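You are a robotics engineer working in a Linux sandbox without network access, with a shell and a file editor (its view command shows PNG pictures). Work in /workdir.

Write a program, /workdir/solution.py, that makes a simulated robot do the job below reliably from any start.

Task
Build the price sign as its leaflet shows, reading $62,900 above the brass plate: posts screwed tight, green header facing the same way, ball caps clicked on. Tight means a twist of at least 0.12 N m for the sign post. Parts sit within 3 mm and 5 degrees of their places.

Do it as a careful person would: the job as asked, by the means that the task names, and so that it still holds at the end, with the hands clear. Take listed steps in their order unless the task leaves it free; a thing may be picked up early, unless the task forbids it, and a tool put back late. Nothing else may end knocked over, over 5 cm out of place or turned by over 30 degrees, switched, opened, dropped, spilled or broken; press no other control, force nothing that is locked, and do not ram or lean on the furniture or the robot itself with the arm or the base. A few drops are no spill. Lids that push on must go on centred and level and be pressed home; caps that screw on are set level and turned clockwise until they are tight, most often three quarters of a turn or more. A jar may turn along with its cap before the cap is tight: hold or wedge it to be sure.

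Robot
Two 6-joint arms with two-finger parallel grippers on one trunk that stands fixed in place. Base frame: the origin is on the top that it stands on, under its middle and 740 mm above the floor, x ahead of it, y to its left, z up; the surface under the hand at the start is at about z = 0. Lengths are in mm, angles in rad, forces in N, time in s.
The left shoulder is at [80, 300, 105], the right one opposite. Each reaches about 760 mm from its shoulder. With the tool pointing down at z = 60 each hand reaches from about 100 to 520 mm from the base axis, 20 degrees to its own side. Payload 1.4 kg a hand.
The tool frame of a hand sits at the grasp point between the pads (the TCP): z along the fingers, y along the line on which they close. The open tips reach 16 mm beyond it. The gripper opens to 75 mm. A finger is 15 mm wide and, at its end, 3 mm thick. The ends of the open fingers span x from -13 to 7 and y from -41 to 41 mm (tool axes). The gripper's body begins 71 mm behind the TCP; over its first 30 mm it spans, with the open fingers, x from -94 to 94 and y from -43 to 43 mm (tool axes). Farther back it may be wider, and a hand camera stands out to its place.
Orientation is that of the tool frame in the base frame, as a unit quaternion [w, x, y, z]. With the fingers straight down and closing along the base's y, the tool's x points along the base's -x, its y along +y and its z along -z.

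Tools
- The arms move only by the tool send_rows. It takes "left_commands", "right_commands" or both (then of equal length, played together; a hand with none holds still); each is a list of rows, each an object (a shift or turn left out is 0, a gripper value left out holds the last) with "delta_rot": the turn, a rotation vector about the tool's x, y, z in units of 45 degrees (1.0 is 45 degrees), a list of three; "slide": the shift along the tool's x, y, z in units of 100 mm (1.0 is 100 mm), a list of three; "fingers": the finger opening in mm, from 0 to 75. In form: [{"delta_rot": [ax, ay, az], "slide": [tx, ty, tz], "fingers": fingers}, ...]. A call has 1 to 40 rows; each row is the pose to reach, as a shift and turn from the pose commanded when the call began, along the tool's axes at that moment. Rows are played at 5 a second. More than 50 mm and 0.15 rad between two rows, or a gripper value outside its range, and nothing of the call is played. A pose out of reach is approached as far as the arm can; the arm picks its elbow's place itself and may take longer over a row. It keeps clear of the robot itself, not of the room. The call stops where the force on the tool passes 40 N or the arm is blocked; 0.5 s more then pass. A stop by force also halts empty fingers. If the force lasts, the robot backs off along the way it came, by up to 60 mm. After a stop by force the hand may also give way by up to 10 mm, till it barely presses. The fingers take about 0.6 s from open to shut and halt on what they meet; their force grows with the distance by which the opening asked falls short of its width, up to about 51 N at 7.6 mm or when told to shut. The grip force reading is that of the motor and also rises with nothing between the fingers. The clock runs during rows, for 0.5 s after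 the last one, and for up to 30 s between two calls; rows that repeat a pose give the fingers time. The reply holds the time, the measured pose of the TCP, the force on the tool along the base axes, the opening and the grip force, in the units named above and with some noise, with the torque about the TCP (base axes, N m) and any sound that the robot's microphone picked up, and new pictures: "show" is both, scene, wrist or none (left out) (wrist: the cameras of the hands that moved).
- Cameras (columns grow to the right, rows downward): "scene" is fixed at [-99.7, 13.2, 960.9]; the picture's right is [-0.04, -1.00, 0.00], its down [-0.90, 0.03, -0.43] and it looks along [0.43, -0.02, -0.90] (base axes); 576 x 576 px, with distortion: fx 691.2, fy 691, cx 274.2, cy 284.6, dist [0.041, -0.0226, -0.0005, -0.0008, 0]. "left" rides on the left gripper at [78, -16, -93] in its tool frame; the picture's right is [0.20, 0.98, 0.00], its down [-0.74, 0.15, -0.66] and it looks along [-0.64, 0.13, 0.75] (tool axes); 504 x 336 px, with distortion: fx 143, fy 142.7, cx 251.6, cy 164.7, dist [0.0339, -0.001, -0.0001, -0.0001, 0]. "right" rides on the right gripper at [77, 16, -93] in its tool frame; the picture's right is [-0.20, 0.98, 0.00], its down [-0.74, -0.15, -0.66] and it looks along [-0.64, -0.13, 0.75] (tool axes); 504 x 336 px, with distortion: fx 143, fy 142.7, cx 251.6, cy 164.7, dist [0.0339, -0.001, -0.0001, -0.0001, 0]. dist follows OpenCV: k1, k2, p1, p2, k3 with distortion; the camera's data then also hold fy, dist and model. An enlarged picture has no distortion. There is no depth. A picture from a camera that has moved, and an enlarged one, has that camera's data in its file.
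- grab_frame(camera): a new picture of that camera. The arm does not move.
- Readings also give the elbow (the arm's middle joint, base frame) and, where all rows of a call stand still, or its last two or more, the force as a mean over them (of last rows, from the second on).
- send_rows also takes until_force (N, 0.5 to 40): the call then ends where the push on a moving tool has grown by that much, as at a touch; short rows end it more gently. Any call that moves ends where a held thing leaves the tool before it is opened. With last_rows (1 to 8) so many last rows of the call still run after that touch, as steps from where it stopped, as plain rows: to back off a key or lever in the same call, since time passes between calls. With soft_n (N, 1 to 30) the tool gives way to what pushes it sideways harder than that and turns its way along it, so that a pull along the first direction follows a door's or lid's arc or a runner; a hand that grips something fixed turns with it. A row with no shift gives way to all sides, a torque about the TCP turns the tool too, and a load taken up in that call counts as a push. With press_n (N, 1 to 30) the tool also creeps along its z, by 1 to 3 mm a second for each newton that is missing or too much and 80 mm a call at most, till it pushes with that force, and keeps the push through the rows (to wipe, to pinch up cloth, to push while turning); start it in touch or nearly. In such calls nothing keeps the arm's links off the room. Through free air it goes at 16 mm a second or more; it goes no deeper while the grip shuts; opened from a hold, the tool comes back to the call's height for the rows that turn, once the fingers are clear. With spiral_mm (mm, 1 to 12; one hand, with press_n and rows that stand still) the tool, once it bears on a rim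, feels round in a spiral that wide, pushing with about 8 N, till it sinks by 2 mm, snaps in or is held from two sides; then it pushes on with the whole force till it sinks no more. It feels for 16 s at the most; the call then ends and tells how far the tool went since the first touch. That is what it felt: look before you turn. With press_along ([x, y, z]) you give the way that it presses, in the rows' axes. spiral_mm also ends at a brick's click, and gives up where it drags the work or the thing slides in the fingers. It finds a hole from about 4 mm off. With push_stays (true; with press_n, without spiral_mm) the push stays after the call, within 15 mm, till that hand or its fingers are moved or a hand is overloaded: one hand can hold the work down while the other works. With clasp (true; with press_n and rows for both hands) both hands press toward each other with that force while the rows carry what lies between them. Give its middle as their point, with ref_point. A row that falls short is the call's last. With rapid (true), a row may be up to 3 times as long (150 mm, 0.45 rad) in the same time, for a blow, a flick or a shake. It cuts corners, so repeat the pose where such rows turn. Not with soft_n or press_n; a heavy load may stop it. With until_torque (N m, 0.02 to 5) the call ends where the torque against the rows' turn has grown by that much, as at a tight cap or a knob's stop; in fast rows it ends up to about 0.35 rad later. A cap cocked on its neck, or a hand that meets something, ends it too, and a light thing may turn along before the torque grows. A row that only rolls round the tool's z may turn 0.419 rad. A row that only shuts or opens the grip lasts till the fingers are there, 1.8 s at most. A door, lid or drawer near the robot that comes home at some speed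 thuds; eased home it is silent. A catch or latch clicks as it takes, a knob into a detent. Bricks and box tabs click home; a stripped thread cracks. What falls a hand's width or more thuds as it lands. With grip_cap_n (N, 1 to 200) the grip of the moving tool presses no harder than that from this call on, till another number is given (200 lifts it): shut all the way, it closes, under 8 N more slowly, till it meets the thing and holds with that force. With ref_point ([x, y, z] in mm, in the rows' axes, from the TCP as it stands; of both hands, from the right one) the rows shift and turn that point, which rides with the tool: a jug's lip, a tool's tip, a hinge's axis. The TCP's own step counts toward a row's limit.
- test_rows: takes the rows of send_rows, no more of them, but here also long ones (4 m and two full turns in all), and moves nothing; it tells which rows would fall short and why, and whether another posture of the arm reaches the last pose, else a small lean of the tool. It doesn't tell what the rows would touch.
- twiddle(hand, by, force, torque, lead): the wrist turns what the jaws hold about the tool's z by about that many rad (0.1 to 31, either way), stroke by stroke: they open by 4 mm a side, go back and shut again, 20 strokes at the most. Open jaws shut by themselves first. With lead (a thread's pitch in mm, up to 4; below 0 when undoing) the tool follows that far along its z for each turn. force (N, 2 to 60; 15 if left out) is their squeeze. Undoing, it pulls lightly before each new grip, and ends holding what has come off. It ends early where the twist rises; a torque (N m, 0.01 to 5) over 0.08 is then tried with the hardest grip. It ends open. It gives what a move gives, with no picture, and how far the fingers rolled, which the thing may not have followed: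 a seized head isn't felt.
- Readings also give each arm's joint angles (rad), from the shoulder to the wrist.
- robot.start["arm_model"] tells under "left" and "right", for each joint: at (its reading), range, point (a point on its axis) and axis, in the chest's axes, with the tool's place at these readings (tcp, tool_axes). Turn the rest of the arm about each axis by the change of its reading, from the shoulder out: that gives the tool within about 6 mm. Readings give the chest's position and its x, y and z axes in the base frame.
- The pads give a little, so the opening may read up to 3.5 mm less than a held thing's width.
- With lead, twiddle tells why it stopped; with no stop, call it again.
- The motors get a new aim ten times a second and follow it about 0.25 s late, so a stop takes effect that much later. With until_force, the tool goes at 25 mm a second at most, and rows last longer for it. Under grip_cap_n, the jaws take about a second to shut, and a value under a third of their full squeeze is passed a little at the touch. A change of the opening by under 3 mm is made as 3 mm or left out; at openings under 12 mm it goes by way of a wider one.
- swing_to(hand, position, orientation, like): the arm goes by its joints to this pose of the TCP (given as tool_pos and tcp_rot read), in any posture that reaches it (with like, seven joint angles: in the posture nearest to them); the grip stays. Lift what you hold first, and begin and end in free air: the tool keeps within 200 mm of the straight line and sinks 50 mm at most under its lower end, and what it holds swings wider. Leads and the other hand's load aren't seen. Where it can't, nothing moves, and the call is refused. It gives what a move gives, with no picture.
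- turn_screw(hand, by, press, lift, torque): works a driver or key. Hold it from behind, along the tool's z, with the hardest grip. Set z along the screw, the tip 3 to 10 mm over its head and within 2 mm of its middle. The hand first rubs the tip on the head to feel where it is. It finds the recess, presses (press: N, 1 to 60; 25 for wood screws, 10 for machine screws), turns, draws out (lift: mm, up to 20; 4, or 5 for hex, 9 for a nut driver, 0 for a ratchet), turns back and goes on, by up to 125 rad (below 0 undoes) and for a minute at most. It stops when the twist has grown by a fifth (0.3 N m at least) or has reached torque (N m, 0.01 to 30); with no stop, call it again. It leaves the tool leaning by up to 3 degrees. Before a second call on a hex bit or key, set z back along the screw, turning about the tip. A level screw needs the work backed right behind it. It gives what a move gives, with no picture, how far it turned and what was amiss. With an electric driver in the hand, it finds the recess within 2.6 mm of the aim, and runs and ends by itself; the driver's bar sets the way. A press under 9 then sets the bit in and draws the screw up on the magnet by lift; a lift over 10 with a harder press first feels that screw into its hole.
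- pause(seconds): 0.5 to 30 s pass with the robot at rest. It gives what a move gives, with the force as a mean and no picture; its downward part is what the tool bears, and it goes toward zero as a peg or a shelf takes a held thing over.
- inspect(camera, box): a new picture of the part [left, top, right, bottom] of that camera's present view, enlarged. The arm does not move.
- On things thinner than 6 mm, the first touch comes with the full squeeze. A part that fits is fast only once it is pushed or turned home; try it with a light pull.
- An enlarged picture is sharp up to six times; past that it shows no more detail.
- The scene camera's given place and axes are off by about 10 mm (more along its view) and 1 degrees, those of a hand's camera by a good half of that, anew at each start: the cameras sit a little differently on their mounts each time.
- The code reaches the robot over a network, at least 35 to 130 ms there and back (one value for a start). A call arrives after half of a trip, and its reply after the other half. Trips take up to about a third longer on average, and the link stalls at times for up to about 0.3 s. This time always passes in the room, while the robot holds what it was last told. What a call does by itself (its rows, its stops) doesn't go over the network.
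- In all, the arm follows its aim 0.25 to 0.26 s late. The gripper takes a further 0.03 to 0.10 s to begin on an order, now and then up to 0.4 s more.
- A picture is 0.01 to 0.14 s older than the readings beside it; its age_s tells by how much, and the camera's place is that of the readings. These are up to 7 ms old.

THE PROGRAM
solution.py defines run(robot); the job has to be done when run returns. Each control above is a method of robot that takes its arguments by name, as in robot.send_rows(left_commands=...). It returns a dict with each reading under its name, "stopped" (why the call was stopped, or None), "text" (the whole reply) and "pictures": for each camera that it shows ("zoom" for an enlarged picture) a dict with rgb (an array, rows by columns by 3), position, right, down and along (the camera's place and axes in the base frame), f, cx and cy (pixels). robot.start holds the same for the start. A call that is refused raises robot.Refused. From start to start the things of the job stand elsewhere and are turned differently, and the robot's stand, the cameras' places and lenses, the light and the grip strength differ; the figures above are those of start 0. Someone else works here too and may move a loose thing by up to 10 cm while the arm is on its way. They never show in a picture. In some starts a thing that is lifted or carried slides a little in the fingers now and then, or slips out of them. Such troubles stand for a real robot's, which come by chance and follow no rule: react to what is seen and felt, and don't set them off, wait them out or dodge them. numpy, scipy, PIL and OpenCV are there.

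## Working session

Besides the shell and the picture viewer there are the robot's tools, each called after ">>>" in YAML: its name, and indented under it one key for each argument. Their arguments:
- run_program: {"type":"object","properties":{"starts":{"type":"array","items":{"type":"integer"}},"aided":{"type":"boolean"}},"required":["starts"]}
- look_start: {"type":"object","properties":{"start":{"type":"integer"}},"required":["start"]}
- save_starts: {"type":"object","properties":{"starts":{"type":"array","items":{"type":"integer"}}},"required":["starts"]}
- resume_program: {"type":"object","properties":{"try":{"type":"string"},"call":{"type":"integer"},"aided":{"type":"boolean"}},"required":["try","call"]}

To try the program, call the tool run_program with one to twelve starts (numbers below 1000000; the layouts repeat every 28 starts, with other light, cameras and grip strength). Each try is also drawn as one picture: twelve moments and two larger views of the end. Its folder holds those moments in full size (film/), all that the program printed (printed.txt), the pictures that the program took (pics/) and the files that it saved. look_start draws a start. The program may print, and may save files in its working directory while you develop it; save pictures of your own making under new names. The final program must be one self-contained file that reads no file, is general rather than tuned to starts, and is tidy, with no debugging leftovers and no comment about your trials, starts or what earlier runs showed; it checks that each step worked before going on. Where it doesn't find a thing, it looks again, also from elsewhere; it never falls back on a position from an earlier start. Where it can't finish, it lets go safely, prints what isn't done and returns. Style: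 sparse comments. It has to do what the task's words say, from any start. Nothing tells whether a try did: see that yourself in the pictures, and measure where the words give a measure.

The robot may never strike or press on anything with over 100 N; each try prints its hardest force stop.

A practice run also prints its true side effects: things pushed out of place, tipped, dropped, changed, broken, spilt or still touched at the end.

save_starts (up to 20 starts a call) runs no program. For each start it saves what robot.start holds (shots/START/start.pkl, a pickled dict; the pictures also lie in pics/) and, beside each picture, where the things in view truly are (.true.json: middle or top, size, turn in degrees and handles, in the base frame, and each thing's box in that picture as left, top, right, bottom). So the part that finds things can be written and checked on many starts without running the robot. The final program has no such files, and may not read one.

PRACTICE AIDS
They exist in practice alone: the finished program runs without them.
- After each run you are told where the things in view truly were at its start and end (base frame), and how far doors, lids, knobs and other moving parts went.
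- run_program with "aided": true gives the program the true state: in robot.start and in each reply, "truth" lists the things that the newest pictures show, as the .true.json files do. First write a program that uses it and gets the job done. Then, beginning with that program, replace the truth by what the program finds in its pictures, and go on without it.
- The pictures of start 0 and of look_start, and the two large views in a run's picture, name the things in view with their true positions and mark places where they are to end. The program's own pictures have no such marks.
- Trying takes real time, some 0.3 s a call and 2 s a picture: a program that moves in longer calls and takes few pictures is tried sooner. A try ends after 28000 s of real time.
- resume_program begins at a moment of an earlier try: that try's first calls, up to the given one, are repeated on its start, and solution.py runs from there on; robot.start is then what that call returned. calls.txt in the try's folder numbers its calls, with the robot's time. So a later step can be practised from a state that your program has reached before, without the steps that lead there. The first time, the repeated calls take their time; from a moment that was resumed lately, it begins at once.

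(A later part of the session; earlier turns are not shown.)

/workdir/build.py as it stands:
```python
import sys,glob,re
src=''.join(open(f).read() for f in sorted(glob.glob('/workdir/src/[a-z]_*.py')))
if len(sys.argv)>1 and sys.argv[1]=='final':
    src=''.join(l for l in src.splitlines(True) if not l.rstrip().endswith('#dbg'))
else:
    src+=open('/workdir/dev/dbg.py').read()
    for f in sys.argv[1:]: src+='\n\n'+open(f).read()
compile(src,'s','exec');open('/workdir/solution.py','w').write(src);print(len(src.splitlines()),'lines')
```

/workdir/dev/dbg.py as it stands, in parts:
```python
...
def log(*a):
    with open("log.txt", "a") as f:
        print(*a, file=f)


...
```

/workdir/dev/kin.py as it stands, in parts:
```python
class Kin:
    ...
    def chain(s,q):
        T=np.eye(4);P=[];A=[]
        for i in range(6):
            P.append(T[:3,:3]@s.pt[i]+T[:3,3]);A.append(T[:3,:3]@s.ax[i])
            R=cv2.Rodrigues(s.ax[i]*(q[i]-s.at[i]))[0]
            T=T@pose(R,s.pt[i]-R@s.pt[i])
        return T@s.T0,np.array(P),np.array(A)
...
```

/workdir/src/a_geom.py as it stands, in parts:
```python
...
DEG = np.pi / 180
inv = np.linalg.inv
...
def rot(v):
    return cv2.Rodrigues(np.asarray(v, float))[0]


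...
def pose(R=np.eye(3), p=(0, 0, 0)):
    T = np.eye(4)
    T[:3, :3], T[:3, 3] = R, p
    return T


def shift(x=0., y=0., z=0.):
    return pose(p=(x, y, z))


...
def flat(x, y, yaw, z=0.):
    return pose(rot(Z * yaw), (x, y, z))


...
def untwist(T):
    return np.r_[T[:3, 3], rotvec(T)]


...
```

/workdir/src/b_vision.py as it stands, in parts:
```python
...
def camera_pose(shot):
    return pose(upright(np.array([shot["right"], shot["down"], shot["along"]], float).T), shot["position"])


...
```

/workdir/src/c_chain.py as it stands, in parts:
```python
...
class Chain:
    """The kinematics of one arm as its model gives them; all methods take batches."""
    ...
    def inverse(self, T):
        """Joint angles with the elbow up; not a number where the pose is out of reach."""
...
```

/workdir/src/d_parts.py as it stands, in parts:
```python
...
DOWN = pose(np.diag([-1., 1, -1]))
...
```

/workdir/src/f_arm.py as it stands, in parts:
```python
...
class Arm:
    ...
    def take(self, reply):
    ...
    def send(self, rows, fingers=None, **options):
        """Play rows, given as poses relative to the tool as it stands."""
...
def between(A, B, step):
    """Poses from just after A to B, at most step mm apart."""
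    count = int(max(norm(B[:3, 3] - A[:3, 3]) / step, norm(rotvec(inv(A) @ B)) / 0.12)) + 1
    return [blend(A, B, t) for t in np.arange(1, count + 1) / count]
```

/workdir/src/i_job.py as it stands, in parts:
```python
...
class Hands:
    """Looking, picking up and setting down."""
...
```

>>> run_program:
  starts: [7]

```text
start 7: the program ran to its end; ended at 180 s after 126 calls; force stops 0; side effects: none; picture: runs/009_start7/film.png
truly, at the start (base frame, mm): sign plinth middle [233.0, -5.0, 19.0], turned -86.0 degrees; zero tile middle [342.0, 165.0, 38.0], turned -88.0 degrees; nine tile middle [344.0, 113.0, 38.0], turned -88.0 degrees; dollar tile middle [348.0, 9.0, 38.0], turned -88.0 degrees; two tile middle [349.0, -43.0, 38.0], turned -88.0 degrees; zero tile middle [351.0, -95.0, 38.0], turned -88.0 degrees; six tile middle [355.0, -198.0, 38.0], turned -88.0 degrees; sign header middle [428.0, -29.0, 40.0], turned -90.0 degrees; sign post middle [260.0, 276.0, 47.0], turned -59.0 degrees; sign post middle [419.0, -241.0, 47.0], turned -101.0 degrees; ball cap middle [101.0, 75.0, 12.0], turned -91.0 degrees; ball cap middle [407.0, -299.0, 12.0], turned 150.0 degrees; three tile middle [353.0, -147.0, 38.0], turned -88.0 degrees; light bulb middle [420.0, 462.0, 38.0], turned -90.0 degrees; light bulb middle [420.0, 510.0, 38.0], turned -90.0 degrees; bulb block middle [420.0, 510.0, 9.0], turned -90.0 degrees
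truly, at the end (base frame, mm): sign plinth middle [233.0, -5.0, 19.0], turned -86.0 degrees; zero tile middle [342.0, 165.0, 38.0], turned -88.0 degrees; nine tile middle [344.0, 113.0, 38.0], turned -88.0 degrees; dollar tile middle [224.0, 112.0, 45.0], turned -86.0 degrees; two tile middle [230.0, 21.0, 55.0], turned -87.0 degrees; zero tile middle [351.0, -95.0, 38.0], turned -88.0 degrees; six tile middle [228.0, 67.0, 46.0], turned -86.0 degrees; sign header middle [428.0, -29.0, 40.0], turned -90.0 degrees; sign post middle [260.0, 276.0, 47.0], turned -59.0 degrees; sign post middle [419.0, -241.0, 47.0], turned -101.0 degrees; ball cap middle [101.0, 75.0, 12.0], turned -91.0 degrees; ball cap middle [407.0, -299.0, 12.0], turned 150.0 degrees; five tile middle [346.0, 61.0, 38.0], turned -88.0 degrees; tile rack middle [349.0, -17.0, 8.0], turned -88.0 degrees; three tile middle [353.0, -147.0, 38.0], turned -88.0 degrees; reflector middle [285.0, 485.0, 20.0], turned -90.0 degrees
[]
```

```bash
cd /workdir; wc -l src/*; grep -v "snap\|   #" runs/009_start7/log.txt | cut -c1-210 | head -150; grep "   #" runs/009_start7/log.txt | sed -n '1p;40p'
```

```text
  184 src/a_geom.py
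  237 src/b_vision.py
   69 src/c_chain.py
   87 src/d_parts.py
  170 src/e_belief.py
  142 src/f_arm.py
  127 src/g_bench.py
  184 src/h_plan.py
  131 src/i_job.py
 1331 total
  saw {'finger': 0.81}
  left 18 rows {} at [150.6 551.7 259.9] F [0.4 0.9 1.9] M [-0.06 -0.03  0.04] gap 75.0 None 4.5
  saw {'finger': 0.93}
  right 18 rows {} at [ 152.9 -551.9  258.9] F [ 0.4 -1.2  1.6] M [-0.01  0.    0.02] gap 75.0 None 8.8
large leaflet 32528 0.47 [485. -10.   0.] -93
large plinth 12718 0.79 [219.  -7.   0.] 95
  saw {'plinth': 0.9}
large rack 5581 0.47 [323. -12.   0.] 92
  saw {'rack': 0.63}
large header 3767 0.49 [405. -25.   0.] 91
  saw {'header': 1.0}
small post 16521 0.89 [ 408. -237.    0.] [0. 0. 1.]
  saw {'post': 0.65}
small post 14698 0.81 [249. 282.   0.] [0. 0. 1.]
  saw {'post': 0.41}
small cap 12613 0.88 [ 381. -286.   10.] [ 0.86 -0.5   0.09]
  saw {'cap': 0.86}
small cap 12865 0.79 [90. 61. 10.] [0.   1.   0.09]
  saw {'cap': 0.88}
VIEW [ 1.07 -0.23  2.17  0.69  2.25  0.48]
  route 4 lack 0 ends [53.  45.4]
  left 22 rows {'show': 'wrist'} at [274.2  99.4 120.6] F [-1.2 -0.4  0.5] M [ 0.06  0.03 -0.01] gap 30.2 None 16.9
  saw {'header': 0.33, 'plinth': 1.0, 'rack': 0.95}
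  saw {'plinth': 1.0, 'rack': 0.95}
  saw {'plinth': 1.0, 'rack': 0.85}
  saw {'finger': 0.6}
  saw {'finger': 0.49}
VIEW [ 1.06 -0.08  2.05  0.92  1.75  0.61]
  route 2 lack 0 ends [45.9 40.2]
  left 7 rows {'show': 'wrist'} at [197.2  63.9  82. ] F [-1.2  1.5 -0.9] M [ 0.01 -0.04  0.  ] gap 30.2 None 19.7
  saw {'header': 0.15, 'plinth': 0.75, 'rack': 0.93}
  saw {'plinth': 0.75, 'rack': 0.93}
  saw {'plinth': 0.79, 'rack': 0.89}
  saw {'finger': 0.92}
  route 4 lack 0 ends [40.4 53. ]
  left 13 rows {} at [335.4 325.7 222.1] F [-0.1  0.2 -2. ] M [-0.02 -0.06  0.03] gap 30.2 None 23.8
  left 12 rows {} at [151.8 552.8 259.9] F [0.2 0.9 2.4] M [-0.03  0.01 -0.01] gap 30.2 None 26.9
VIEW [ 0.99 -0.12  2.07  0.79  2.19  0.35]
  route 4 lack 0 ends [53.4 44.8]
  right 22 rows {'show': 'wrist'} at [ 289.9 -110.1  117.8] F [-0.4 -0.5  1.3] M [-0.04  0.    0.  ] gap 30.4 None 31.9
  saw {'header': 0.49, 'plinth': 0.97, 'rack': 0.92}
  saw {'plinth': 1.0, 'rack': 0.82}
  saw {'finger': 0.38}
  saw {'finger': 0.54}
VIEW [ 1.72 -0.78  2.69  0.68  2.41  0.95]
  route 5 lack 0 ends [37.4 43.7]
  right 12 rows {'show': 'wrist'} at [ 131.4 -114.6   71.8] F [-2.3  0.2  0.9] M [ 0.03 -0.02 -0.03] gap 30.4 None 35.6
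  saw {'plinth': 0.71, 'rack': 0.31}
  saw {'plinth': 0.71}
  saw {'plinth': 0.55, 'rack': 0.27}
  saw {'plinth': 0.55}
  saw {'finger': 0.94}
  saw {'finger': 0.94}
  route 4 lack 0 ends [36.1 53.4]
  right 13 rows {} at [ 288.3 -294.8  227.6] F [-0.7 -1.1 -0.9] M [-0.01 -0.02  0.04] gap 30.4 None 39.9
  right 12 rows {} at [ 149.  -553.5  258.7] F [ 0.5 -1.3  2.8] M [0.07 0.03 0.  ] gap 30.4 None 42.9
PICK tile right 6 [ 349.3 -198.3    5. ]
  route 4 lack 0 ends [53.3 11.4]
  right 16 rows {} at [ 332.1 -405.5  219.2] F [-1.4  0.4 -1.6] M [-0.02 -0.03 -0.02] gap 30.4 None 46.8
  right 15 rows {'show': 'wrist'} at [ 345.2 -197.   102.3] F [2.1 0.7 1.3] M [ 0.   -0.01 -0.04] gap 30.4 None 50.4
  saw {'tile': 0.86, 'plinth': 0.68, 'rack': 0.66}
  settle [ 3.58 -5.95  4.94] [ 0.37 -0.49 -0.54]
  right 2 rows {} at [ 348.3 -199.    99.2] F [-0.6  0.4  1.2] M [-0.01  0.   -0.02] gap 30.4 None 51.6
  saw {'tile': 0.79, 'plinth': 0.74, 'rack': 0.53}
  right 5 rows {'until_force': 15} at [ 348.2 -198.6   64.2] F [-1.9  0.5  0.5] M [0.   0.04 0.03] gap 30.4 None 53.8
  settle [ 0.97  0.22 -1.09] [0.1  0.31 0.28]
  right 2 rows {} at [ 348.7 -199.1   64.4] F [-2.3 -0.5 -1.6] M [ 0.03 -0.02  0.  ] gap 30.4 None 54.9
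  settle [ 0.51  0.7  -0.78] [-0.08 -0.04  0.07]
  right 2 rows {} at [ 348.4 -200.3   64.2] F [2.2 0.7 0.8] M [-0.01  0.    0.01] gap 30.4 None 55.9
  settle [-0.75  0.33 -0.64] [-0.01 -0.1  -0.02]
  right 2 rows {} at [ 348.2 -199.4   64.7] F [-0.7 -1.  -1.2] M [ 0.01  0.   -0.01] gap 30.4 None 56.9
  saw {'tile': 0.46, 'plinth': 0.31, 'rack': 0.72}
  saw {'tile': 0.47, 'rack': 0.73}
  settle [ 0.37  0.26 -0.44] [-0.04  0.07  0.08]
  right 3 rows {} at [ 347.7 -199.2   65.3] F [1.2 0.9 1. ] M [ 0.03 -0.03 -0.02] gap 8.3 None 58.6
  right 4 rows {} at [ 348.4 -199.9   91.2] F [ 0.9  0.7 -2. ] M [ 0.02 -0.03 -0.01] gap 8.3 None 60.0
  right 3 rows {} at [ 323.2 -199.4   93.4] F [2.  0.3 1. ] M [-0.02  0.03  0.04] gap 8.3 None 61.3
PUT tile right [220.8  65.2  13.5]
  route 5 lack 0 ends [16.5 16. ]
  right 24 rows {'show': 'wrist'} at [221.3  65.  102.6] F [0.4 0.6 0.4] M [-0.05 -0.02  0.01] gap 8.3 None 66.9
  saw {'tile': 0.69, 'plinth': 0.97, 'rack': 0.91}
  settle [-4.03  3.17 -5.45] [-0.55 -1.56  0.26]
  right 2 rows {} at [221.1  64.9  98.8] F [ 0.5  0.1 -1.1] M [-0.02 -0.02  0.02] gap 8.3 None 68.1
  settle [-0.6   0.28 -3.41] [ 0.17 -0.38  0.05]
  right 2 rows {} at [221.6  64.4 102.5] F [ 0.3  1.4 -0.9] M [-0.02 -0.06 -0.02] gap 8.3 None 69.1
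  settle [-0.19  0.69  0.31] [-0.04  0.27  0.  ]
  saw {'tile': 0.51, 'plinth': 0.99, 'rack': 0.98}
  settle [ 2.81 -0.09 11.98] [-0.13  0.1   0.38]
  right 3 rows {} at [218.9  63.6  90.9] F [-1.7 -3.7 -1.2] M [ 0.   -0.04  0.03] gap 8.3 None 70.6
  settle [-0.32 -1.68  1.88] [-0.03  0.15  0.12]
  right 2 rows {} at [220.9  64.8  90.2] F [-2.6 -2.6 -1.5] M [0.   0.02 0.  ] gap 8.3 None 71.6
  settle [0.52 0.37 0.9 ] [0.05 0.08 0.02]
  right 2 rows {} at [220.6  65.1  90.1] F [-0.7 -1.2  0.6] M [-0.02 -0.01  0.01] gap 8.3 None 72.6
  settle [0.79 0.11 0.72] [0.05 0.08 0.03]
  right 2 rows {} at [220.3  64.4  88.2] F [ 0.7  0.3 -0.1] M [ 0.   -0.02 -0.02] gap 8.3 None 73.7
  saw {'tile': 0.4, 'plinth': 0.86, 'rack': 1.0}
  saw {'plinth': 0.85, 'rack': 1.0}
  settle [-0.25 -0.37 -0.72] [0.04 0.02 0.  ]
  right 2 rows {} at [220.1  64.4  88.3] F [-0.4  0.7  1.4] M [-0.04  0.01  0.  ] gap 8.3 None 75.0
  settle [-0.28 -0.37 -0.82] [0.04 0.02 0.  ]
  right 2 rows {} at [219.8  65.6  89.3] F [-1.5 -3.3 -0.7] M [ 0.04 -0.01  0.05] gap 8.3 None 76.1
  settle [ 1.16 -0.66 -0.2 ] [-0.08  0.09 -0.14]
  right 2 rows {} at [220.7  65.1  89.3] F [1.3 1.5 0.5] M [ 0.02 -0.01 -0.02] gap 8.3 None 77.1
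  settle [ 0.64  0.26 -0.01] [-0.02  0.04 -0.39]
  right 2 rows {} at [220.7  64.2  88.8] F [-0.5  2.8  1.5] M [ 0.02  0.   -0.02] gap 8.3 None 78.1
  saw {'tile': 0.54, 'plinth': 0.91, 'rack': 1.0}
  settle [-0.53  0.2  -0.51] [0.16 0.1  0.12]
  right 2 rows {} at [220.8  64.6  88.8] F [-0.8 -1.9 -2.6] M [ 0.    0.02 -0.01] gap 8.3 None 79.4
  settle [ 0.01  0.36 -0.36] [-0.08  0.01  0.16]
  right 2 rows {} at [219.9  64.9  89.3] F [-0.7 -0.9 -0.5] M [0.01 0.02 0.02] gap 8.3 None 80.4
  settle [ 0.4  -0.5   0.04] [-0.15  0.08  0.34]
  right 2 rows {} at [221.4  64.5  90.1] F [ 0.4 -2.7 -1.9] M [ 0.02 -0.01 -0.02] gap 8.3 None 81.4
  settle [0.18 1.01 1.  ] [ 0.07 -0.28 -0.02]
  right 2 rows {} at [219.7  63.5  88. ] F [0.5 3.2 1.1] M [-0.07  0.02  0.02] gap 8.3 None 82.5
  right 7 rows {'until_force': 10} at [220.2  65.   75. ] F [-0.7  0.1  1.1] M [0.   0.01 0.  ] gap 8.3 None 84.5
  depth [-0.22  1.32  0.82  0.01 -0.   -0.  ] [-0.17  0.54  1.33]
  right 3 rows {} at [220.3  64.2  73.7] F [-0.7 -1.8 -0.9] M [-0.01  0.01 -0.01] gap 30.2 None 85.9
  right 3 rows {} at [221.2  65.4 105.7] F [-0.7 -0.7 -2.2] M [ 0.02 -0.02  0.03] gap 30.2 None 87.1
  saw {'tile': 0.74, 'plinth': 0.97, 'rack': 1.0}
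PICK tile left 1 [341.9   6.5   5. ]
  route 4 lack 0 ends [10.5 53.4]
  right 16 rows {} at [ 400.9 -295.7  241.2] F [2.4 0.  1.3] M [ 0.03 -0.03  0.04] gap 30.2 None 91.3
  right 16 rows {} at [ 152.  -551.5  260.6] F [ 1.1 -1.2  2.4] M [0.05 0.02 0.  ] gap 30.2 None 95.1
  route 4 lack 0 ends [53.1 11.5]
  left 16 rows {} at [411.8 326.7 235.3] F [-1.8 -0.9 -1.6] M [ 0.   -0.05 -0.02] gap 30.2 None 99.0
  left 15 rows {'show': 'wrist'} at [338.9   7.3  97.1] F [ 3.5 -2.4  0.1] M [0.06 0.03 0.02] gap 30.2 None 102.6
  saw {'tile': 0.55, 'plinth': 0.88, 'rack': 0.82}
  settle [-3.32 -1.94 -0.67] [-0.14 -0.29 -0.05]
  left 2 rows {} at [342.3   5.4  98.6] F [-1.1  1.2 -0.6] M [0.02 0.   0.02] gap 30.2 None 103.8
  saw {'tile': 0.7, 'plinth': 0.4, 'rack': 0.51}
  left 5 rows {'until_force': 15} at [343.7   5.8  66.7] F [ 0.5 -1.7  1. ] M [0.02 0.   0.02] gap 30.2 None 105.9
  settle [ 0.29 -1.71  1.61] [-0.12  0.18  0.07]
  left 2 rows {} at [341.4   4.5  64.2] F [-1.3  0.8  0.7] M [ 0.    0.   -0.03] gap 30.2 None 107.0
  settle [ 0.82  0.68 -1.13] [-0.2   0.25 -0.01]
  left 2 rows {} at [341.5   5.4  64.2] F [ 2.1 -1.3 -0.3] M [ 0.02  0.05 -0.03] gap 30.2 None 108.0
  settle [-0.03  0.55 -0.86] [0.14 0.09 0.11]
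  left 2 rows {} at [342.4   4.9  66. ] F [-2.   0.8 -0.4] M [ 0.04  0.02 -0.03] gap 30.2 None 109.0
  saw {'tile': 0.45, 'plinth': 0.45, 'rack': 0.47}
  settle [ 1.17 -0.19  0.55] [0.2  0.17 0.14]
  left 2 rows {} at [341.7   6.5  64.5] F [ 1.8 -1.8  0.6] M [0.05 0.01 0.03] gap 30.2 None 110.3
  settle [-1.04  0.25 -0.27] [-0.04 -0.08  0.24]
  left 2 rows {} at [342.4   4.7  66. ] F [-3.1  2.2 -1. ] M [-0.02 -0.02  0.01] gap 30.2 None 111.6
  settle [ 1.12 -0.37  0.67] [0.1  0.08 0.06]
  left 2 rows {} at [341.7   5.2  65.6] F [ 1.  -1.1  0.3] M [0.   0.02 0.05] gap 30.2 None 112.6
  left 3 rows {} at [340.5   6.4  64.7] F [ 1.5 -1.   2. ] M [ 0.02 -0.01  0.01] gap 8.5 None 114.0
  left 4 rows {} at [340.4   5.1  89.5] F [-1.   0.5 -2.3] M [-0.01 -0.01  0.02] gap 8.5 None 115.4
  left 3 rows {} at [315.3   6.8  93.4] F [-0.3 -0.1 -0.7] M [ 0.05  0.02 -0.03] gap 8.5 None 116.8
PUT tile left [218.9 110.   13.5]
  route 4 lack 4.8 ends [17.6 14.7]
  left 11 rows {'show': 'wrist'} at [195.  107.7 100.9] F [ 1.4 -2.4  0.3] M [0.03 0.02 0.  ] gap 8.5 None 120.0
   #2 send_rows left joints allow a turn about the tool's z of: [2.094, -2.094]
   #64 send_rows right joints allow a turn about the tool's z of: [2.094, -2.269]
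```

```bash
cd /workdir; cat >> dev/lib.py <<'E'
def records(run):
    f=open(glob.glob(f'/workdir/runs/{run}*/rec.pkl')[0],'rb');st=pickle.load(f);out=[]
    while True:
        try: out.append(pickle.load(f))
        except EOFError: return st,out
def readpose(r,side): return pose(Rotation.from_quat(np.roll(r[side+'_tcp_rot'],-1)).as_matrix(),r[side+'_tool_pos'])
E
cat > dev/t19.py <<'E'
exec(open('dev/lib.py').read())
np.set_printoptions(precision=1,formatter={'float':lambda v:'%6.1f'%v})
st,R=records('009');side='right';K=Chain(st,side);C=readpose(st,side);q0=K.inverse(C);qc0=q0
for n,(name,kw,r) in enumerate(R):
    if name=='send_rows' and side+'_commands' in kw:
        row=kw[side+'_commands'][-1];C=C@pose(rot(np.array(row['delta_rot'])*np.pi/4),np.array(row['slide'])*100)
        q=K.inverse(readpose(r,side));qc=K.inverse(C)
        if 25<n<75: print(n+1,'dcmd',(qc-qc0)*1000,'dq',(q-q0)*1000,'e',(q-qc)*1000)
        q0,qc0=q,qc
print(R[40][2]['text'])
E
python3 dev/t19.py 2>&1 | tail -60
```

```text
27 dcmd [-1479.7  253.6 -816.6  491.1 -417.9 -459.9] dq [-1484.1  270.5 -827.9  474.8 -420.3 -471.0] e [   1.6    7.6   -7.7   -1.6    0.2   -2.0]
28 dcmd [-1471.6  157.8 -214.7  -25.8 -424.2 -481.9] dq [-1475.0  155.1 -213.8  -14.6 -423.8 -482.1] e [  -1.9    4.8   -6.8    9.6    0.6   -2.1]
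29 dcmd [ 885.7  298.5 -168.6  217.6 -132.4 -705.0] dq [ 889.7  289.7 -155.7  197.4 -121.6 -695.8] e [   2.1   -4.1    6.1  -10.6   11.4    7.0]
30 dcmd [ 688.4  171.7  277.9 -173.8 -123.2 -546.3] dq [ 687.5  176.5  265.7 -150.9 -126.8 -549.4] e [   1.3    0.7   -6.1   12.3    7.8    3.9]
31 dcmd [ -15.8   12.4    9.6  -26.6   -7.3  -23.5] dq [ -17.4   11.3   10.0  -27.6  -12.1  -23.0] e [  -0.3   -0.4   -5.7   11.3    3.0    4.4]
33 dcmd [   1.2   18.4  120.8 -142.5    5.1   -5.2] dq [   1.4   18.5  123.2 -145.2   -0.4   -9.6] e [  -0.2   -0.3   -3.4    8.6   -2.6    0.0]
34 dcmd [  -0.6   -2.0   -1.0    3.2    5.6    4.3] dq [   1.5    0.4   -1.2   -0.8    6.9    5.5] e [   1.9    2.1   -3.5    4.7   -1.3    1.2]
35 dcmd [  -2.1   -2.4    0.1    4.0   -1.3   -1.2] dq [  -3.3   -0.7    1.5    1.6    0.3   -2.2] e [   0.6    3.8   -2.2    2.3    0.3    0.2]
36 dcmd [   1.2   -1.7   -1.3    2.4   -1.6    1.0] dq [   2.8   -1.7   -0.0   -0.8   -0.5    3.1] e [   2.2    3.9   -0.9   -0.9    1.4    2.3]
38 dcmd [   0.0    0.0    0.0    0.0    0.0    0.0] dq [   1.6   -1.5   -0.9    4.2    0.9   -1.5] e [   3.8    2.5   -1.8    3.3    2.2    0.8]
39 dcmd [  -0.1  -17.9  -88.9  106.6   -0.0   -0.1] dq [  -3.0  -14.8  -87.9  103.3   -0.1   -1.6] e [   1.0    5.5   -0.8    0.0    2.1   -0.7]
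40 dcmd [  28.6  -93.2   91.9   -8.8    2.4   28.2] dq [  28.6  -87.7   81.5    3.8   -1.1   27.5] e [   0.9   10.9  -11.2   12.6   -1.5   -1.4]
41 dcmd [ 798.5  420.9 -526.8  -30.9  139.5  767.8] dq [ 798.3  410.7 -521.6  -34.7  144.5  768.2] e [   0.7    0.7   -5.9    8.8    3.6   -1.0]
42 dcmd [   0.7  -16.8    0.4   -3.9  -20.8    7.6] dq [   0.8   -7.7    0.7   -5.8  -20.3    5.8] e [   0.8    9.8   -5.7    6.9    4.1   -2.8]
43 dcmd [  -0.1   -8.9   -0.4    2.1   -0.4    1.8] dq [  -2.7  -12.9    4.6   -3.2   -2.6   -0.3] e [  -1.8    5.8   -0.6    1.6    2.0   -4.8]
45 dcmd [  -0.5    6.2   39.8  -43.2   -1.3    5.8] dq [   1.9   -2.9   46.5  -43.1   -1.4    6.4] e [   0.6   -3.3    6.1    1.7    1.8   -4.2]
46 dcmd [  -2.6    9.2   -6.4    0.2    0.2   -0.7] dq [  -3.8    9.9  -11.1    3.6   -1.5   -2.2] e [  -0.6   -2.6    1.4    5.2    0.1   -5.7]
47 dcmd [   1.2   -0.6    4.8   -3.4    1.7    1.5] dq [   1.0    0.6   -0.5   -0.3    0.3    1.0] e [  -0.9   -1.3   -3.8    8.3   -1.3   -6.2]
48 dcmd [   0.2   -1.2    5.3   -3.2    1.5    0.5] dq [   0.0   -2.8   11.5   -8.7    0.0    0.0] e [  -1.1   -2.9    2.4    2.8   -2.8   -6.7]
50 dcmd [  -0.4    0.8   -4.2    3.5    0.8   -0.3] dq [   0.0    0.0    0.4   -0.4    0.0    0.0] e [  -0.7   -3.7    7.0   -1.0   -3.5   -6.4]
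51 dcmd [  -0.4    0.8   -4.6    3.9    0.8   -0.3] dq [   2.3    1.9   -6.3    2.2    1.8    5.0] e [   2.0   -2.7    5.2   -2.7   -2.4   -1.1]
52 dcmd [  -2.7   -1.0    1.8    1.7   -1.1   -5.3] dq [  -3.3    1.5   -2.3    2.6   -1.2    1.0] e [   1.4   -0.1    1.1   -1.8   -2.5    5.3]
53 dcmd [   0.6   -2.5    4.1   -0.9    0.1   -6.4] dq [  -0.9   -1.3    4.0   -0.0   -1.9   -7.9] e [  -0.1    1.1    0.9   -0.9   -4.6    3.8]
55 dcmd [   2.1    1.3   -4.4    3.2    3.7    4.1] dq [   2.2    1.5   -3.2    1.1    5.0    1.5] e [  -0.0    1.2    2.1   -3.0   -3.3    1.1]
56 dcmd [  -0.1   -0.1   -1.2    2.1   -1.3    2.7] dq [   2.7   -2.7    2.1   -1.4    1.1   -0.2] e [   2.7   -1.4    5.5   -6.5   -0.9   -1.8]
57 dcmd [  -2.8    2.6   -3.3    3.5   -2.4    2.9] dq [  -4.7    9.2  -16.8   16.0   -1.6    0.8] e [   0.8    5.2   -8.1    6.0   -0.1   -4.0]
58 dcmd [   1.9   -6.4   13.5  -12.3   -0.7    2.1] dq [   2.6   -8.8   21.6  -15.8    0.0    5.6] e [   1.4    2.8    0.0    2.5    0.6   -0.5]
59 dcmd [  -0.6    8.1   51.6  -61.6   -0.8   -3.5] dq [  -0.6    3.1   48.2  -58.4   -1.9   -1.3] e [   1.5   -2.2   -3.5    5.7   -0.6    1.6]
60 dcmd [   0.0    0.0    0.0    0.0    0.0    0.0] dq [  -0.5    0.4    4.2   -1.9    1.2    0.6] e [   0.9   -1.8    0.8    3.9    0.7    2.2]
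61 dcmd [   0.1   -6.4 -125.8  132.2    0.0    0.1] dq [  -0.6   -2.7 -122.1  123.1    0.5   -0.6] e [   0.3    2.0    4.5   -5.3    1.2    1.5]
63 dcmd [-1147.5 -325.2  -99.1  199.9   60.0  223.3] dq [-1144.6 -324.6 -102.6  211.2   55.0  218.6] e [   3.2    2.6    0.9    6.1   -3.8   -3.2]
64 dcmd [-1233.5 -465.3  417.5 -195.3   63.6  246.4] dq [-1234.4 -468.7  412.6 -193.5   65.0  247.5] e [   2.3   -0.8   -4.0    7.9   -2.5   -2.1]
clock: 66.9
left_tool_pos: [157.8, 560.9, 264.9]
left_tcp_rot: [0.304, -0.553, 0.753, 0.188]
left_wrist_force: [-0.1, 0.2, -0.3]
left_moment: [-0.02, 0.03, -0.03]
left_finger_gap: 30.2
left_grip_force: 0.1
left_joint angles: [-1.239, -0.349, 0.0, 1.663, 1.098, 1.536, 0.04]
left_elbow: [37.0, 233.0, 352.8]
right_tool_pos: [222.1, 74.9, 101.4]
right_tcp_rot: [-0.113, 0.719, -0.679, -0.092]
right_wrist_force: [0.4, 0.6, 0.4]
right_moment: [-0.05, -0.02, 0.01]
right_finger_gap: 8.3
right_grip_force: 54.6
right_joint angles: [1.173, 0.422, 0.0, 1.393, 1.047, 1.48, -0.442]
right_elbow: [110.0, -182.1, 346.0]
right joints allow a turn about the tool's z of: [2.618, -1.571]
chest position: [0.1, 0.2, 105.0]
chest axes: [[1.0, 0.0, 0.0], [0.0, 1.0, 0.0], [0.0, 0.0, 1.0]]
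```

```bash
cd /workdir; grep -v "snap\|   #" runs/009_start7/log.txt | cut -c1-210 | grep -B7 -A2 depth | tail -22; python3 - <<'E'
exec(open('dev/lib.py').read())
st,R=records('009')
last=None
for n,(name,kw,r) in enumerate(R[:60]):
    if name=='send_rows': last=r
    if name=='inspect' and kw['camera']=='right' and n>20:
        z=r['pictures']['zoom'];C=inv(readpose(last,'right'))@camera_pose(z);C0=inv(readpose(st,'right'))@camera_pose(st['pictures']['right'])
        print(kw['box'],z['f'],z['cx'],z['cy'],untwist(inv(C0)@C)*np.r_[1,1,1,57.3,57.3,57.3],z.get('age_s'))
print(r['text'][:600] if name=='inspect' else R[31][2]['text'])
E
```

```text
--
  saw {'tile': 0.27, 'plinth': 0.98, 'rack': 0.76}
  saw {'plinth': 0.98, 'rack': 0.76}
  settle [-0.03 -0.02 -0.25] [-0.02 -0.02  0.05]
  saw {'tile': 0.36, 'plinth': 0.98, 'rack': 0.79}
  saw {'plinth': 0.98, 'rack': 0.8}
  settle [-0.06 -0.04 -0.33] [-0.01 -0.01  0.05]
  left 7 rows {'until_force': 10} at [218.2 111.   73.1] F [-0.4 -0.4  1.5] M [0.02 0.05 0.03] gap 8.3 None 129.1
  depth [-1.34 -0.54  1.61 -0.    0.01  0.  ] [-1.06  0.02 -0.1 ]
  left 3 rows {} at [218.3 111.2  72.6] F [-0.7 -0.1  1.6] M [0.02 0.04 0.04] gap 30.4 None 130.6
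  left 3 rows {} at [219.  109.6 106.1] F [-0.1  0.1 -0.9] M [-0.04  0.02 -0.03] gap 30.4 None 131.8
--
  right 2 rows {} at [225.4  17.4  89.5] F [-1.2 -2.2 -1.6] M [0.   0.02 0.02] gap 8.5 None 173.4
  settle [1.08 0.48 1.36] [0.01 0.47 0.14]
  right 2 rows {} at [224.2  16.4  88. ] F [0.8 1.5 0. ] M [-0.01 -0.01  0.02] gap 8.5 None 174.4
  settle [ 0.09 -0.78 -0.16] [ 0.09  0.23 -0.1 ]
  right 2 rows {} at [224.7  16.4  88.3] F [-0.6 -1.6 -0.2] M [0.03 0.02 0.01] gap 8.5 None 175.5
  settle [ 0.05 -0.27  0.19] [-0.22 -0.11 -0.09]
  right 7 rows {'until_force': 10} at [224.5  14.3  83.3] F [-0.1  0.4  1.2] M [0.01 0.02 0.  ] gap 8.5 stopped in row 5 (right hand): the force on the tool changed by as much as was asked; the commanded pose n
  depth [-0.43 -1.7  10.54 -0.   -0.   -0.  ] [-0.46 -2.06 10.71]
  right 3 rows {} at [225.   15.2  83.5] F [-1.2 -2.3 -0.5] M [-0.04 -0.01  0.  ] gap 30.6 None 178.5
  right 3 rows {} at [225.3  15.8 115.8] F [-1.  -3.3 -1.7] M [0.04 0.01 0.01] gap 30.6 None 179.7
[145, 44, 349, 181] 352.6 262.7 291.5 [-0.09 -1.03 -0.76  0.02  0.04 -0.06] 0.04
[156, 120, 350, 249] 369.9 248.4 115.5 [-0.09 -1.03 -0.76  0.02  0.04 -0.06] 0.04
[133, 48, 340, 186] 349.5 287.1 279.5 [-0.45 -0.54 -0.94 -0.03  0.03  0.05] 0.044
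[156, 120, 350, 249] 369.9 248.4 115.5 [-0.45 -0.54 -0.94 -0.03  0.03  0.05] 0.037
[165, 53, 333, 165] 430.8 259.5 330.7 [ 0.04 -0.67 -0.37  0.07 -0.01 -0.08] 0.029
[167, 79, 335, 191] 426.5 253.6 253.0 [-0.23 -0.48 -0.45  0.1   0.07 -0.  ] 0.049
[157, 64, 343, 188] 386.8 256.0 268.6 [-0.03 -0.31 -0.2   0.09 -0.01  0.02] 0.036
[164, 72, 335, 187] 416.0 257.7 266.6 [-0.29 -0.53 -0.56  0.2  -0.    0.04] 0.021
[164, 72, 336, 187] 416.0 256.3 266.6 [ 0.   -0.66 -0.63  0.04 -0.06 -0.01] 0.037
3.01 times; it has an f, cx and cy of its own
```

```bash
cd /workdir; cat > dev/q2.py <<'E'
def run(robot):
    H = Hands(robot); b = H.bench; arm = b.arms[1]
    C = [arm.read.copy()]
    def rep(tag):
        e = untwist(inv(C[0]) @ arm.read); q = (arm.chain.inverse(arm.read) - arm.chain.inverse(C[0])) * 1000
        log(tag, (arm.read - C[0])[:3, 3].round(1), (e[3:] / DEG).round(2), 'q', q.round(1), 'F', arm.force)
    def go(T, step=25, hold=0, **kw):
        D = inv(C[0]) @ T; r = arm.send(between(np.eye(4), D, step) + [D] * hold, **kw); C[0] = T; return r
    def wait(n, s=.5):
        for _ in range(n): arm.take(robot.pause(seconds=s)); rep('   wait')
    P = lambda x, y, z: flat(x, y, np.pi / 2, z) @ DOWN
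    go(shift(z=30) @ C[0]); go(P(150, -150, 140), fingers=0); rep('far'); wait(6)
    go(P(150, -150, 100)); rep('down40'); wait(6); wait(3, 2)
    for k in range(1, 5):
        go(P(150 + .5 * k, -150, 100)); rep('x+.5'); wait(2)
    for z in (90, 80, 70):
        go(P(152, -150, z), step=1); rep('slow'); wait(3)
    for k in range(3):
        go(P(152, -150, 80), step=5); rep('up'); wait(1); go(P(152, -150, 70), step=5, hold=5); rep('down'); wait(2)
    go(P(152, -150, 30), step=5)
    for z in range(28, 5, -2):
        r = go(P(152, -150, z), hold=1); rep('z%d' % z)
        if r['stopped'] or abs(arm.force[2]) > 25: break
    wait(4)
    go(P(152, -150, 40)); rep('off')
    for n in (3, 8):
        r = arm.send([np.eye(4)] * 10, press_n=n); log(r['text'][-400:], arm.read[:3, 3], arm.force, r['clock']); wait(2); arm.send([shift(z=-20)]); log(arm.read[:3, 3])
    for n in (3, 8):
        r = arm.send(between(np.eye(4), shift(z=40), 2), until_force=n); log(r['stopped'], arm.read[:3, 3], arm.force, r['clock']); wait(1); arm.send([shift(z=-20)]); log(arm.read[:3, 3])
E
python3 build.py dev/q2.py
```

```text
1408 lines
```

>>> run_program:
  starts: [7]

```text
start 7: the program ran to its end; ended at 117 s after 85 calls; force stops 0; side effects: none; picture: runs/010_start7/film.png
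truly, at the start (base frame, mm): sign plinth middle [233.0, -5.0, 19.0], turned -86.0 degrees; zero tile middle [342.0, 165.0, 38.0], turned -88.0 degrees; nine tile middle [344.0, 113.0, 38.0], turned -88.0 degrees; dollar tile middle [348.0, 9.0, 38.0], turned -88.0 degrees; two tile middle [349.0, -43.0, 38.0], turned -88.0 degrees; zero tile middle [351.0, -95.0, 38.0], turned -88.0 degrees; six tile middle [355.0, -198.0, 38.0], turned -88.0 degrees; sign header middle [428.0, -29.0, 40.0], turned -90.0 degrees; sign post middle [260.0, 276.0, 47.0], turned -59.0 degrees; sign post middle [419.0, -241.0, 47.0], turned -101.0 degrees; ball cap middle [101.0, 75.0, 12.0], turned -91.0 degrees; ball cap middle [407.0, -299.0, 12.0], turned 150.0 degrees; three tile middle [353.0, -147.0, 38.0], turned -88.0 degrees; light bulb middle [420.0, 462.0, 38.0], turned -90.0 degrees; light bulb middle [420.0, 510.0, 38.0], turned -90.0 degrees; bulb block middle [420.0, 510.0, 9.0], turned -90.0 degrees
truly, at the end (base frame, mm): sign plinth middle [233.0, -5.0, 19.0], turned -86.0 degrees; zero tile middle [342.0, 165.0, 38.0], turned -88.0 degrees; nine tile middle [344.0, 113.0, 38.0], turned -88.0 degrees; dollar tile middle [348.0, 9.0, 38.0], turned -88.0 degrees; two tile middle [349.0, -43.0, 38.0], turned -88.0 degrees; zero tile middle [351.0, -95.0, 38.0], turned -88.0 degrees; six tile middle [355.0, -198.0, 38.0], turned -88.0 degrees; sign header middle [428.0, -29.0, 40.0], turned -90.0 degrees; sign post middle [260.0, 276.0, 47.0], turned -59.0 degrees; sign post middle [419.0, -241.0, 47.0], turned -101.0 degrees; ball cap middle [101.0, 75.0, 12.0], turned -91.0 degrees; ball cap middle [407.0, -299.0, 12.0], turned 150.0 degrees; light bulb middle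 [420.0, 462.0, 38.0], turned -90.0 degrees; three tile middle [353.0, -147.0, 38.0], turned -88.0 degrees; light bulb middle [420.0, 510.0, 38.0], turned -90.0 degrees; tile rack middle [349.0, -17.0, 8.0], turned -88.0 degrees
```

```bash
cd /workdir; grep -v " rows {\|^right_\|^left_\|^chest\|^right joints" runs/010*/log.txt | cut -c1-330
```

```text
far [-2.  -0.3 -5.3] [0.  0.  0.4] q [  6.6  -5.   24.9 -19.9  -0.   13.7] F [1.  2.2 1.4]
   wait [-2.1 -0.4 -5.3] [0.   0.   0.32] q [  7.1  -5.6  25.3 -19.7  -0.   12.8] F [0.9 0.8 1.6]
   wait [-2.1 -0.4 -5.4] [0.   0.   0.32] q [  7.1  -5.6  25.7 -20.1  -0.   12.8] F [0.6 1.9 0.4]
   wait [-2.1 -0.4 -5.4] [0.   0.   0.32] q [  7.1  -5.6  25.7 -20.1  -0.   12.8] F [0.4 1.  1.2]
   wait [-2.1 -0.5 -5.4] [0.   0.   0.32] q [  6.9  -6.   26.  -20.1  -0.   12.6] F [-0.3  1.   0.3]
   wait [-2.2 -0.5 -5.4] [0.   0.   0.32] q [  7.3  -6.1  26.1 -20.   -0.   13. ] F [0.1 1.  0.6]
   wait [-2.2 -0.5 -5.4] [0.   0.   0.32] q [  7.3  -6.1  26.1 -20.   -0.   13. ] F [0.3 1.3 0.8]
down40 [-0.7 -0.3 -3.1] [ 0.08 -0.08  0.16] q [  2.4  -2.7  14.2 -13.4   0.7   5.2] F [-0.5  0.2  0.6]
   wait [-0.7 -0.6 -3.2] [-0.   -0.16  0.16] q [  0.3  -4.4  15.6 -13.8  -1.2   3.2] F [-0.1 -0.2  0.2]
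   wait [-0.7 -0.6 -3.2] [-0.   -0.16  0.16] q [  0.3  -4.4  15.6 -13.8  -1.2   3.2] F [-0.7  0.5  1.1]
   wait [-0.7 -0.6 -3.3] [-0.   -0.16  0.16] q [  0.3  -4.4  16.  -14.2  -1.2   3.2] F [-0.5  0.   1. ]
   wait [-0.8 -0.7 -3.3] [-0.   -0.16  0.16] q [  0.6  -4.9  16.4 -14.1  -1.2   3.4] F [-0.1  0.   0.5]
   wait [-0.8 -0.7 -3.3] [0.   0.   0.16] q [  1.5  -2.4  15.  -12.6  -0.    4.3] F [-0.4 -0.7  1.2]
   wait [-0.8 -0.7 -3.4] [0.   0.   0.16] q [  1.5  -2.4  15.4 -13.   -0.    4.3] F [-1.1 -0.7  0.5]
   wait [-0.8 -0.8 -3.4] [0.   0.   0.16] q [  1.3  -2.7  15.6 -12.9  -0.    4.1] F [ 0.7  0.2 -0.2]
   wait [-0.8 -0.8 -3.5] [0.   0.   0.16] q [  1.3  -2.7  16.  -13.3  -0.    4.1] F [0.3 0.3 0.1]
   wait [-0.8 -0.8 -3.5] [0.   0.   0.16] q [  1.3  -2.7  16.  -13.3  -0.    4.1] F [-0.6 -0.3 -0.3]
x+.5 [-0.8 -0.4 -4. ] [-0.   -0.16  0.16] q [  1.2  -3.5  18.2 -17.2  -1.2   4. ] F [-0.8  0.   1.4]
   wait [-0.8 -0.5 -4. ] [0.   0.   0.16] q [  1.9  -1.4  17.  -15.6  -0.    4.7] F [-0.2  0.7  0.2]
   wait [-0.8 -0.5 -4. ] [0.   0.   0.16] q [  1.9  -1.4  17.  -15.6  -0.    4.7] F [0.1 0.2 0. ]
x+.5 [-1.  -0.9 -4. ] [0.   0.   0.16] q [  1.9  -3.2  18.4 -15.2  -0.    4.8] F [-1.1  0.7  0.9]
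   wait [-1.  -0.9 -4. ] [0.   0.   0.16] q [  1.9  -3.2  18.4 -15.2  -0.    4.8] F [-0.2  0.   0.2]
   wait [-1.  -0.9 -4. ] [0.   0.   0.16] q [  1.9  -3.2  18.4 -15.2  -0.    4.8] F [-0.8  0.1 -0.5]
x+.5 [-1.  -1.6 -4.6] [0.   0.   0.16] q [  0.5  -5.4  22.5 -17.1  -0.    3.3] F [-1.7 -0.7 -1.3]
   wait [-0.9 -1.4 -4.7] [0.   0.   0.16] q [  0.5  -4.5  22.2 -17.7  -0.    3.3] F [-0.1 -0.1 -1. ]
   wait [-0.9 -1.3 -4.6] [0.   0.   0.16] q [  0.7  -4.2  21.6 -17.4  -0.    3.5] F [-0.9 -0.8 -0.4]
x+.5 [-1.4 -1.3 -4.6] [0.   0.   0.16] q [  2.8  -5.   22.2 -17.2  -0.    5.6] F [-1.   0.2  0. ]
   wait [-1.4 -1.3 -4.6] [0.   0.   0.16] q [  2.8  -5.   22.2 -17.2  -0.    5.6] F [-1.4 -1.2 -1. ]
   wait [-1.3 -1.3 -4.6] [0.   0.   0.16] q [  2.4  -4.9  22.1 -17.2  -0.    5.2] F [-0.8 -0.7 -0.6]
slow [-0.9 -1.3 -4.7] [ 0.08 -0.08 -0.  ] q [  1.7  -5.5  22.8 -19.2   0.7   1.7] F [-0.6 -0.1  1. ]
   wait [-0.9 -1.3 -4.8] [ 0.08 -0.08 -0.  ] q [  1.7  -5.4  23.1 -19.6   0.7   1.7] F [ 0.4 -1.2  1. ]
   wait [-1.  -1.4 -4.8] [ 0.08 -0.08 -0.  ] q [  2.   -5.9  23.6 -19.5   0.7   2. ] F [ 0.2 -0.2  0.6]
   wait [-1.  -1.4 -4.8] [ 0.08 -0.08 -0.  ] q [  2.   -5.9  23.6 -19.5   0.7   2. ] F [-0.8 -1.3  1.2]
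slow [-0.7 -1.3 -3.3] [ 0.08 -0.08 -0.  ] q [  0.9  -5.4  17.3 -13.7   0.7   0.9] F [-0.3  0.6  0.8]
   wait [-0.7 -1.4 -3.4] [ 0.08 -0.08  0.16] q [  0.2  -5.5  17.7 -14.1   0.7   3. ] F [ 0.1 -0.1  1.5]
   wait [-0.7 -1.4 -3.4] [ 0.08 -0.08  0.16] q [  0.2  -5.5  17.7 -14.1   0.7   3. ] F [-0.8 -0.7  0.7]
   wait [-0.7 -1.5 -3.4] [ 0.08 -0.08  0.16] q [ -0.   -5.9  18.  -14.    0.7   2.8] F [-0.2  0.   0.3]
slow [-1.5 -1.1 -3.8] [ 0.  0. -0.] q [  4.2  -3.2  17.9 -14.8  -0.    4.2] F [-0.2  0.7  1.1]
   wait [-1.5 -1.1 -3.8] [ 0.  0. -0.] q [  4.2  -3.2  17.9 -14.8  -0.    4.2] F [-0.6 -0.1  0.8]
   wait [-1.5 -1.2 -3.8] [ 0.  0. -0.] q [  4.   -3.5  18.2 -14.7  -0.    4. ] F [-0.2  2.2  0.8]
   wait [-1.5 -1.2 -3.9] [ 0.  0. -0.] q [  4.   -3.4  18.5 -15.1  -0.    4. ] F [0.1 0.8 0.3]
up [-0.5 -0.3 -5.5] [ 0.16 -0.16 -0.  ] q [  2.6  -1.6  22.9 -25.1   1.4   2.6] F [ 0.1  0.1 -0.4]
   wait [-0.5 -0.2 -5.5] [ 0.16 -0.16 -0.  ] q [  2.8  -1.2  22.6 -25.2   1.4   2.8] F [ 0.5  0.7 -1. ]
down [-0.3 -1.  -4.3] [ 0.08 -0.08  0.16] q [ -0.7  -1.9  18.7 -18.7   0.7   2.1] F [-1.  -0.8 -0.2]
   wait [-0.3 -1.1 -4.4] [ 0.08 -0.08  0.16] q [ -0.9  -2.2  19.4 -19.    0.7   1.9] F [ 0.4 -0.1  1.7]
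   wait [-0.3 -1.1 -4.4] [ 0.08 -0.08  0.16] q [ -0.9  -2.2  19.4 -19.    0.7   1.9] F [0.1 0.4 1.2]
up [-0.2 -0.2 -5. ] [ 0.16 -0.16 -0.  ] q [  1.5  -1.1  20.5 -23.2   1.4   1.5] F [-0.6  0.2 -0.4]
   wait [-0.2 -0.1 -4.9] [ 0.16 -0.16 -0.  ] q [  1.7  -0.8  19.9 -22.8   1.4   1.7] F [ 0.4 -0.5 -2. ]
down [-0.8 -0.3 -3.6] [ 0.    0.   -0.08] q [  3.    0.7  14.1 -14.8  -0.    1.6] F [0.1 0.2 1. ]
   wait [-0.9 -0.4 -3.7] [ 0.    0.   -0.08] q [  3.3   0.2  14.8 -15.1  -0.    1.9] F [ 0.9 -0.6  1.3]
   wait [-0.9 -0.4 -3.7] [ 0.    0.   -0.08] q [  3.3   0.2  14.8 -15.1  -0.    1.9] F [ 0.2 -0.3  0.1]
up [ 0.1 -0.4 -5.6] [ 0.16 -0.16  0.16] q [ -0.7  -0.6  22.6 -25.7   1.3   2.1] F [-0.1  0.6 -1.1]
   wait [ 0.1 -0.4 -5.5] [ 0.16 -0.16  0.16] q [ -0.7  -0.7  22.2 -25.3   1.3   2.1] F [ 1.   0.9 -0.9]
down [-0.6 -0.7 -3.8] [ 0.  0. -0.] q [  1.1  -0.1  15.6 -15.4  -0.    1.1] F [ 0.5 -0.7  0.6]
   wait [-0.6 -0.8 -3.8] [ 0.  0. -0.] q [  0.9  -0.5  15.8 -15.3  -0.    0.9] F [ 0.1 -0.1  2.3]
   wait [-0.6 -0.8 -3.9] [ 0.  0. -0.] q [  0.9  -0.4  16.2 -15.8  -0.    0.9] F [-0.6 -0.1  0.5]
z28 [-0.9 -0.5 -4.1] [ 0.08 -0.08 -0.  ] q [  3.3   1.9  15.9 -19.6   0.7   3.3] F [-0.6 -0.4  1. ]
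z26 [-0.9 -0.3 -3.9] [ 0.08 -0.08 -0.  ] q [  3.7   2.4  14.6 -18.9   0.7   3.7] F [ 0.5  0.6 -0.2]
z24 [-0.9 -0.5 -4.3] [ 0.08 -0.08 -0.  ] q [  3.3   2.6  16.3 -20.7   0.7   3.3] F [ 0.6 -0.3  0.4]
z22 [-0.7 -0.7 -4.5] [ 0.08 -0.08  0.16] q [  1.6   3.   16.9 -21.8   0.7   4.4] F [-0.7  0.4  1.8]
z20 [-0.5 -0.7 -3. ] [ 0.08 -0.08  0.16] q [  0.7   0.6  12.4 -14.9   0.7   3.5] F [-0.4  0.7  8.6]
z18 [-0.4 -1.  -1.4] [0.   0.   0.16] q [-0.8 -1.4  7.4 -5.9 -0.   2. ] F [-0.9  2.4 15.9]
z16 [-0.6 -1.5  0.2] [0.   0.   0.16] q [-1.  -6.7  4.9  1.9 -0.   1.8] F [-1.5  4.2 21.2]
z14 [-1.7 -3.   0.6] [-0.24  0.4   0.08] q [ 0.3 -6.4  4.3 10.4 -0.8  1.7] F [ 0.3  3.6 26. ]
   wait [-1.7 -3.   0.6] [-0.24  0.4   0.08] q [ 0.3 -6.4  4.3 10.4 -0.8  1.7] F [-0.2  3.7 25.3]
   wait [-1.7 -3.   0.6] [-0.24  0.4   0.08] q [ 0.3 -6.4  4.3 10.4 -0.8  1.7] F [-0.3  4.2 25.3]
   wait [-1.7 -3.   0.6] [-0.24  0.4   0.08] q [ 0.3 -6.4  4.3 10.4 -0.8  1.7] F [-0.5  3.3 24.8]
   wait [-1.7 -3.   0.6] [-0.24  0.4   0.08] q [ 0.3 -6.4  4.3 10.4 -0.8  1.7] F [-0.1  3.5 25.5]
off [ 0.1 -0.4 -6.2] [-0.   -0.16 -0.  ] q [ -2.2   5.5  21.2 -29.3  -1.2  -2.2] F [-0.1 -0.1 -1.8]
0.1, -0.2, 1.9]
   wait [  0.2  -1.  -11.9] [-0.   -0.16  0.16] q [ -4.3  13.1  39.3 -54.9  -1.2  -1.5] F [-0.6  0.5  1.1]
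   wait [  0.1  -1.1 -11.9] [-0.   -0.16  0.16] q [ -4.1  12.5  39.8 -54.8  -1.2  -1.3] F [-0.3  0.5  0.6]
[ 152.4 -151.1   46.3]
.7, -0.3, 1.0]
   wait [ -0.3  -2.1 -12. ] [-0.   -0.16 -0.  ] q [ -3.9   8.1  43.9 -54.5  -1.2  -3.9] F [-0.2  0.2  1.1]
   wait [ -0.4  -2.2 -12. ] [-0.   -0.16 -0.  ] q [ -3.7   7.5  44.3 -54.4  -1.2  -3.7] F [-0.3 -0.1  0.4]
[ 152.4 -151.1   46.5]
stopped in row 18 (right hand): the force on the tool changed by as much as was asked; the commanded pose now lies on the row's line, as far along as the tool got [ 152.1 -151.8   17.2] [-1.2  0.   3.3] 109.8
   wait [  0.1  -1.8 -22.8] [-0.   -0.16 -0.  ] q [  -5.    29.7   72.7 -105.    -1.2   -5. ] F [0.6 0.3 2. ]
[ 152.5 -150.5   35.9]
stopped in row 13 (right hand): the force on the tool changed by as much as was asked; the commanded pose now lies on the row's line, as far along as the tool got [ 151.4 -152.    17.3] [0.6 0.7 3.1] 114.9
   wait [ -0.6  -2.  -22.7] [-0.   -0.16 -0.16] q [  -1.9   27.3   74.3 -104.2   -1.2   -4.7] F [0.  1.4 2.6]
[ 151.7 -152.1   36.3]
```

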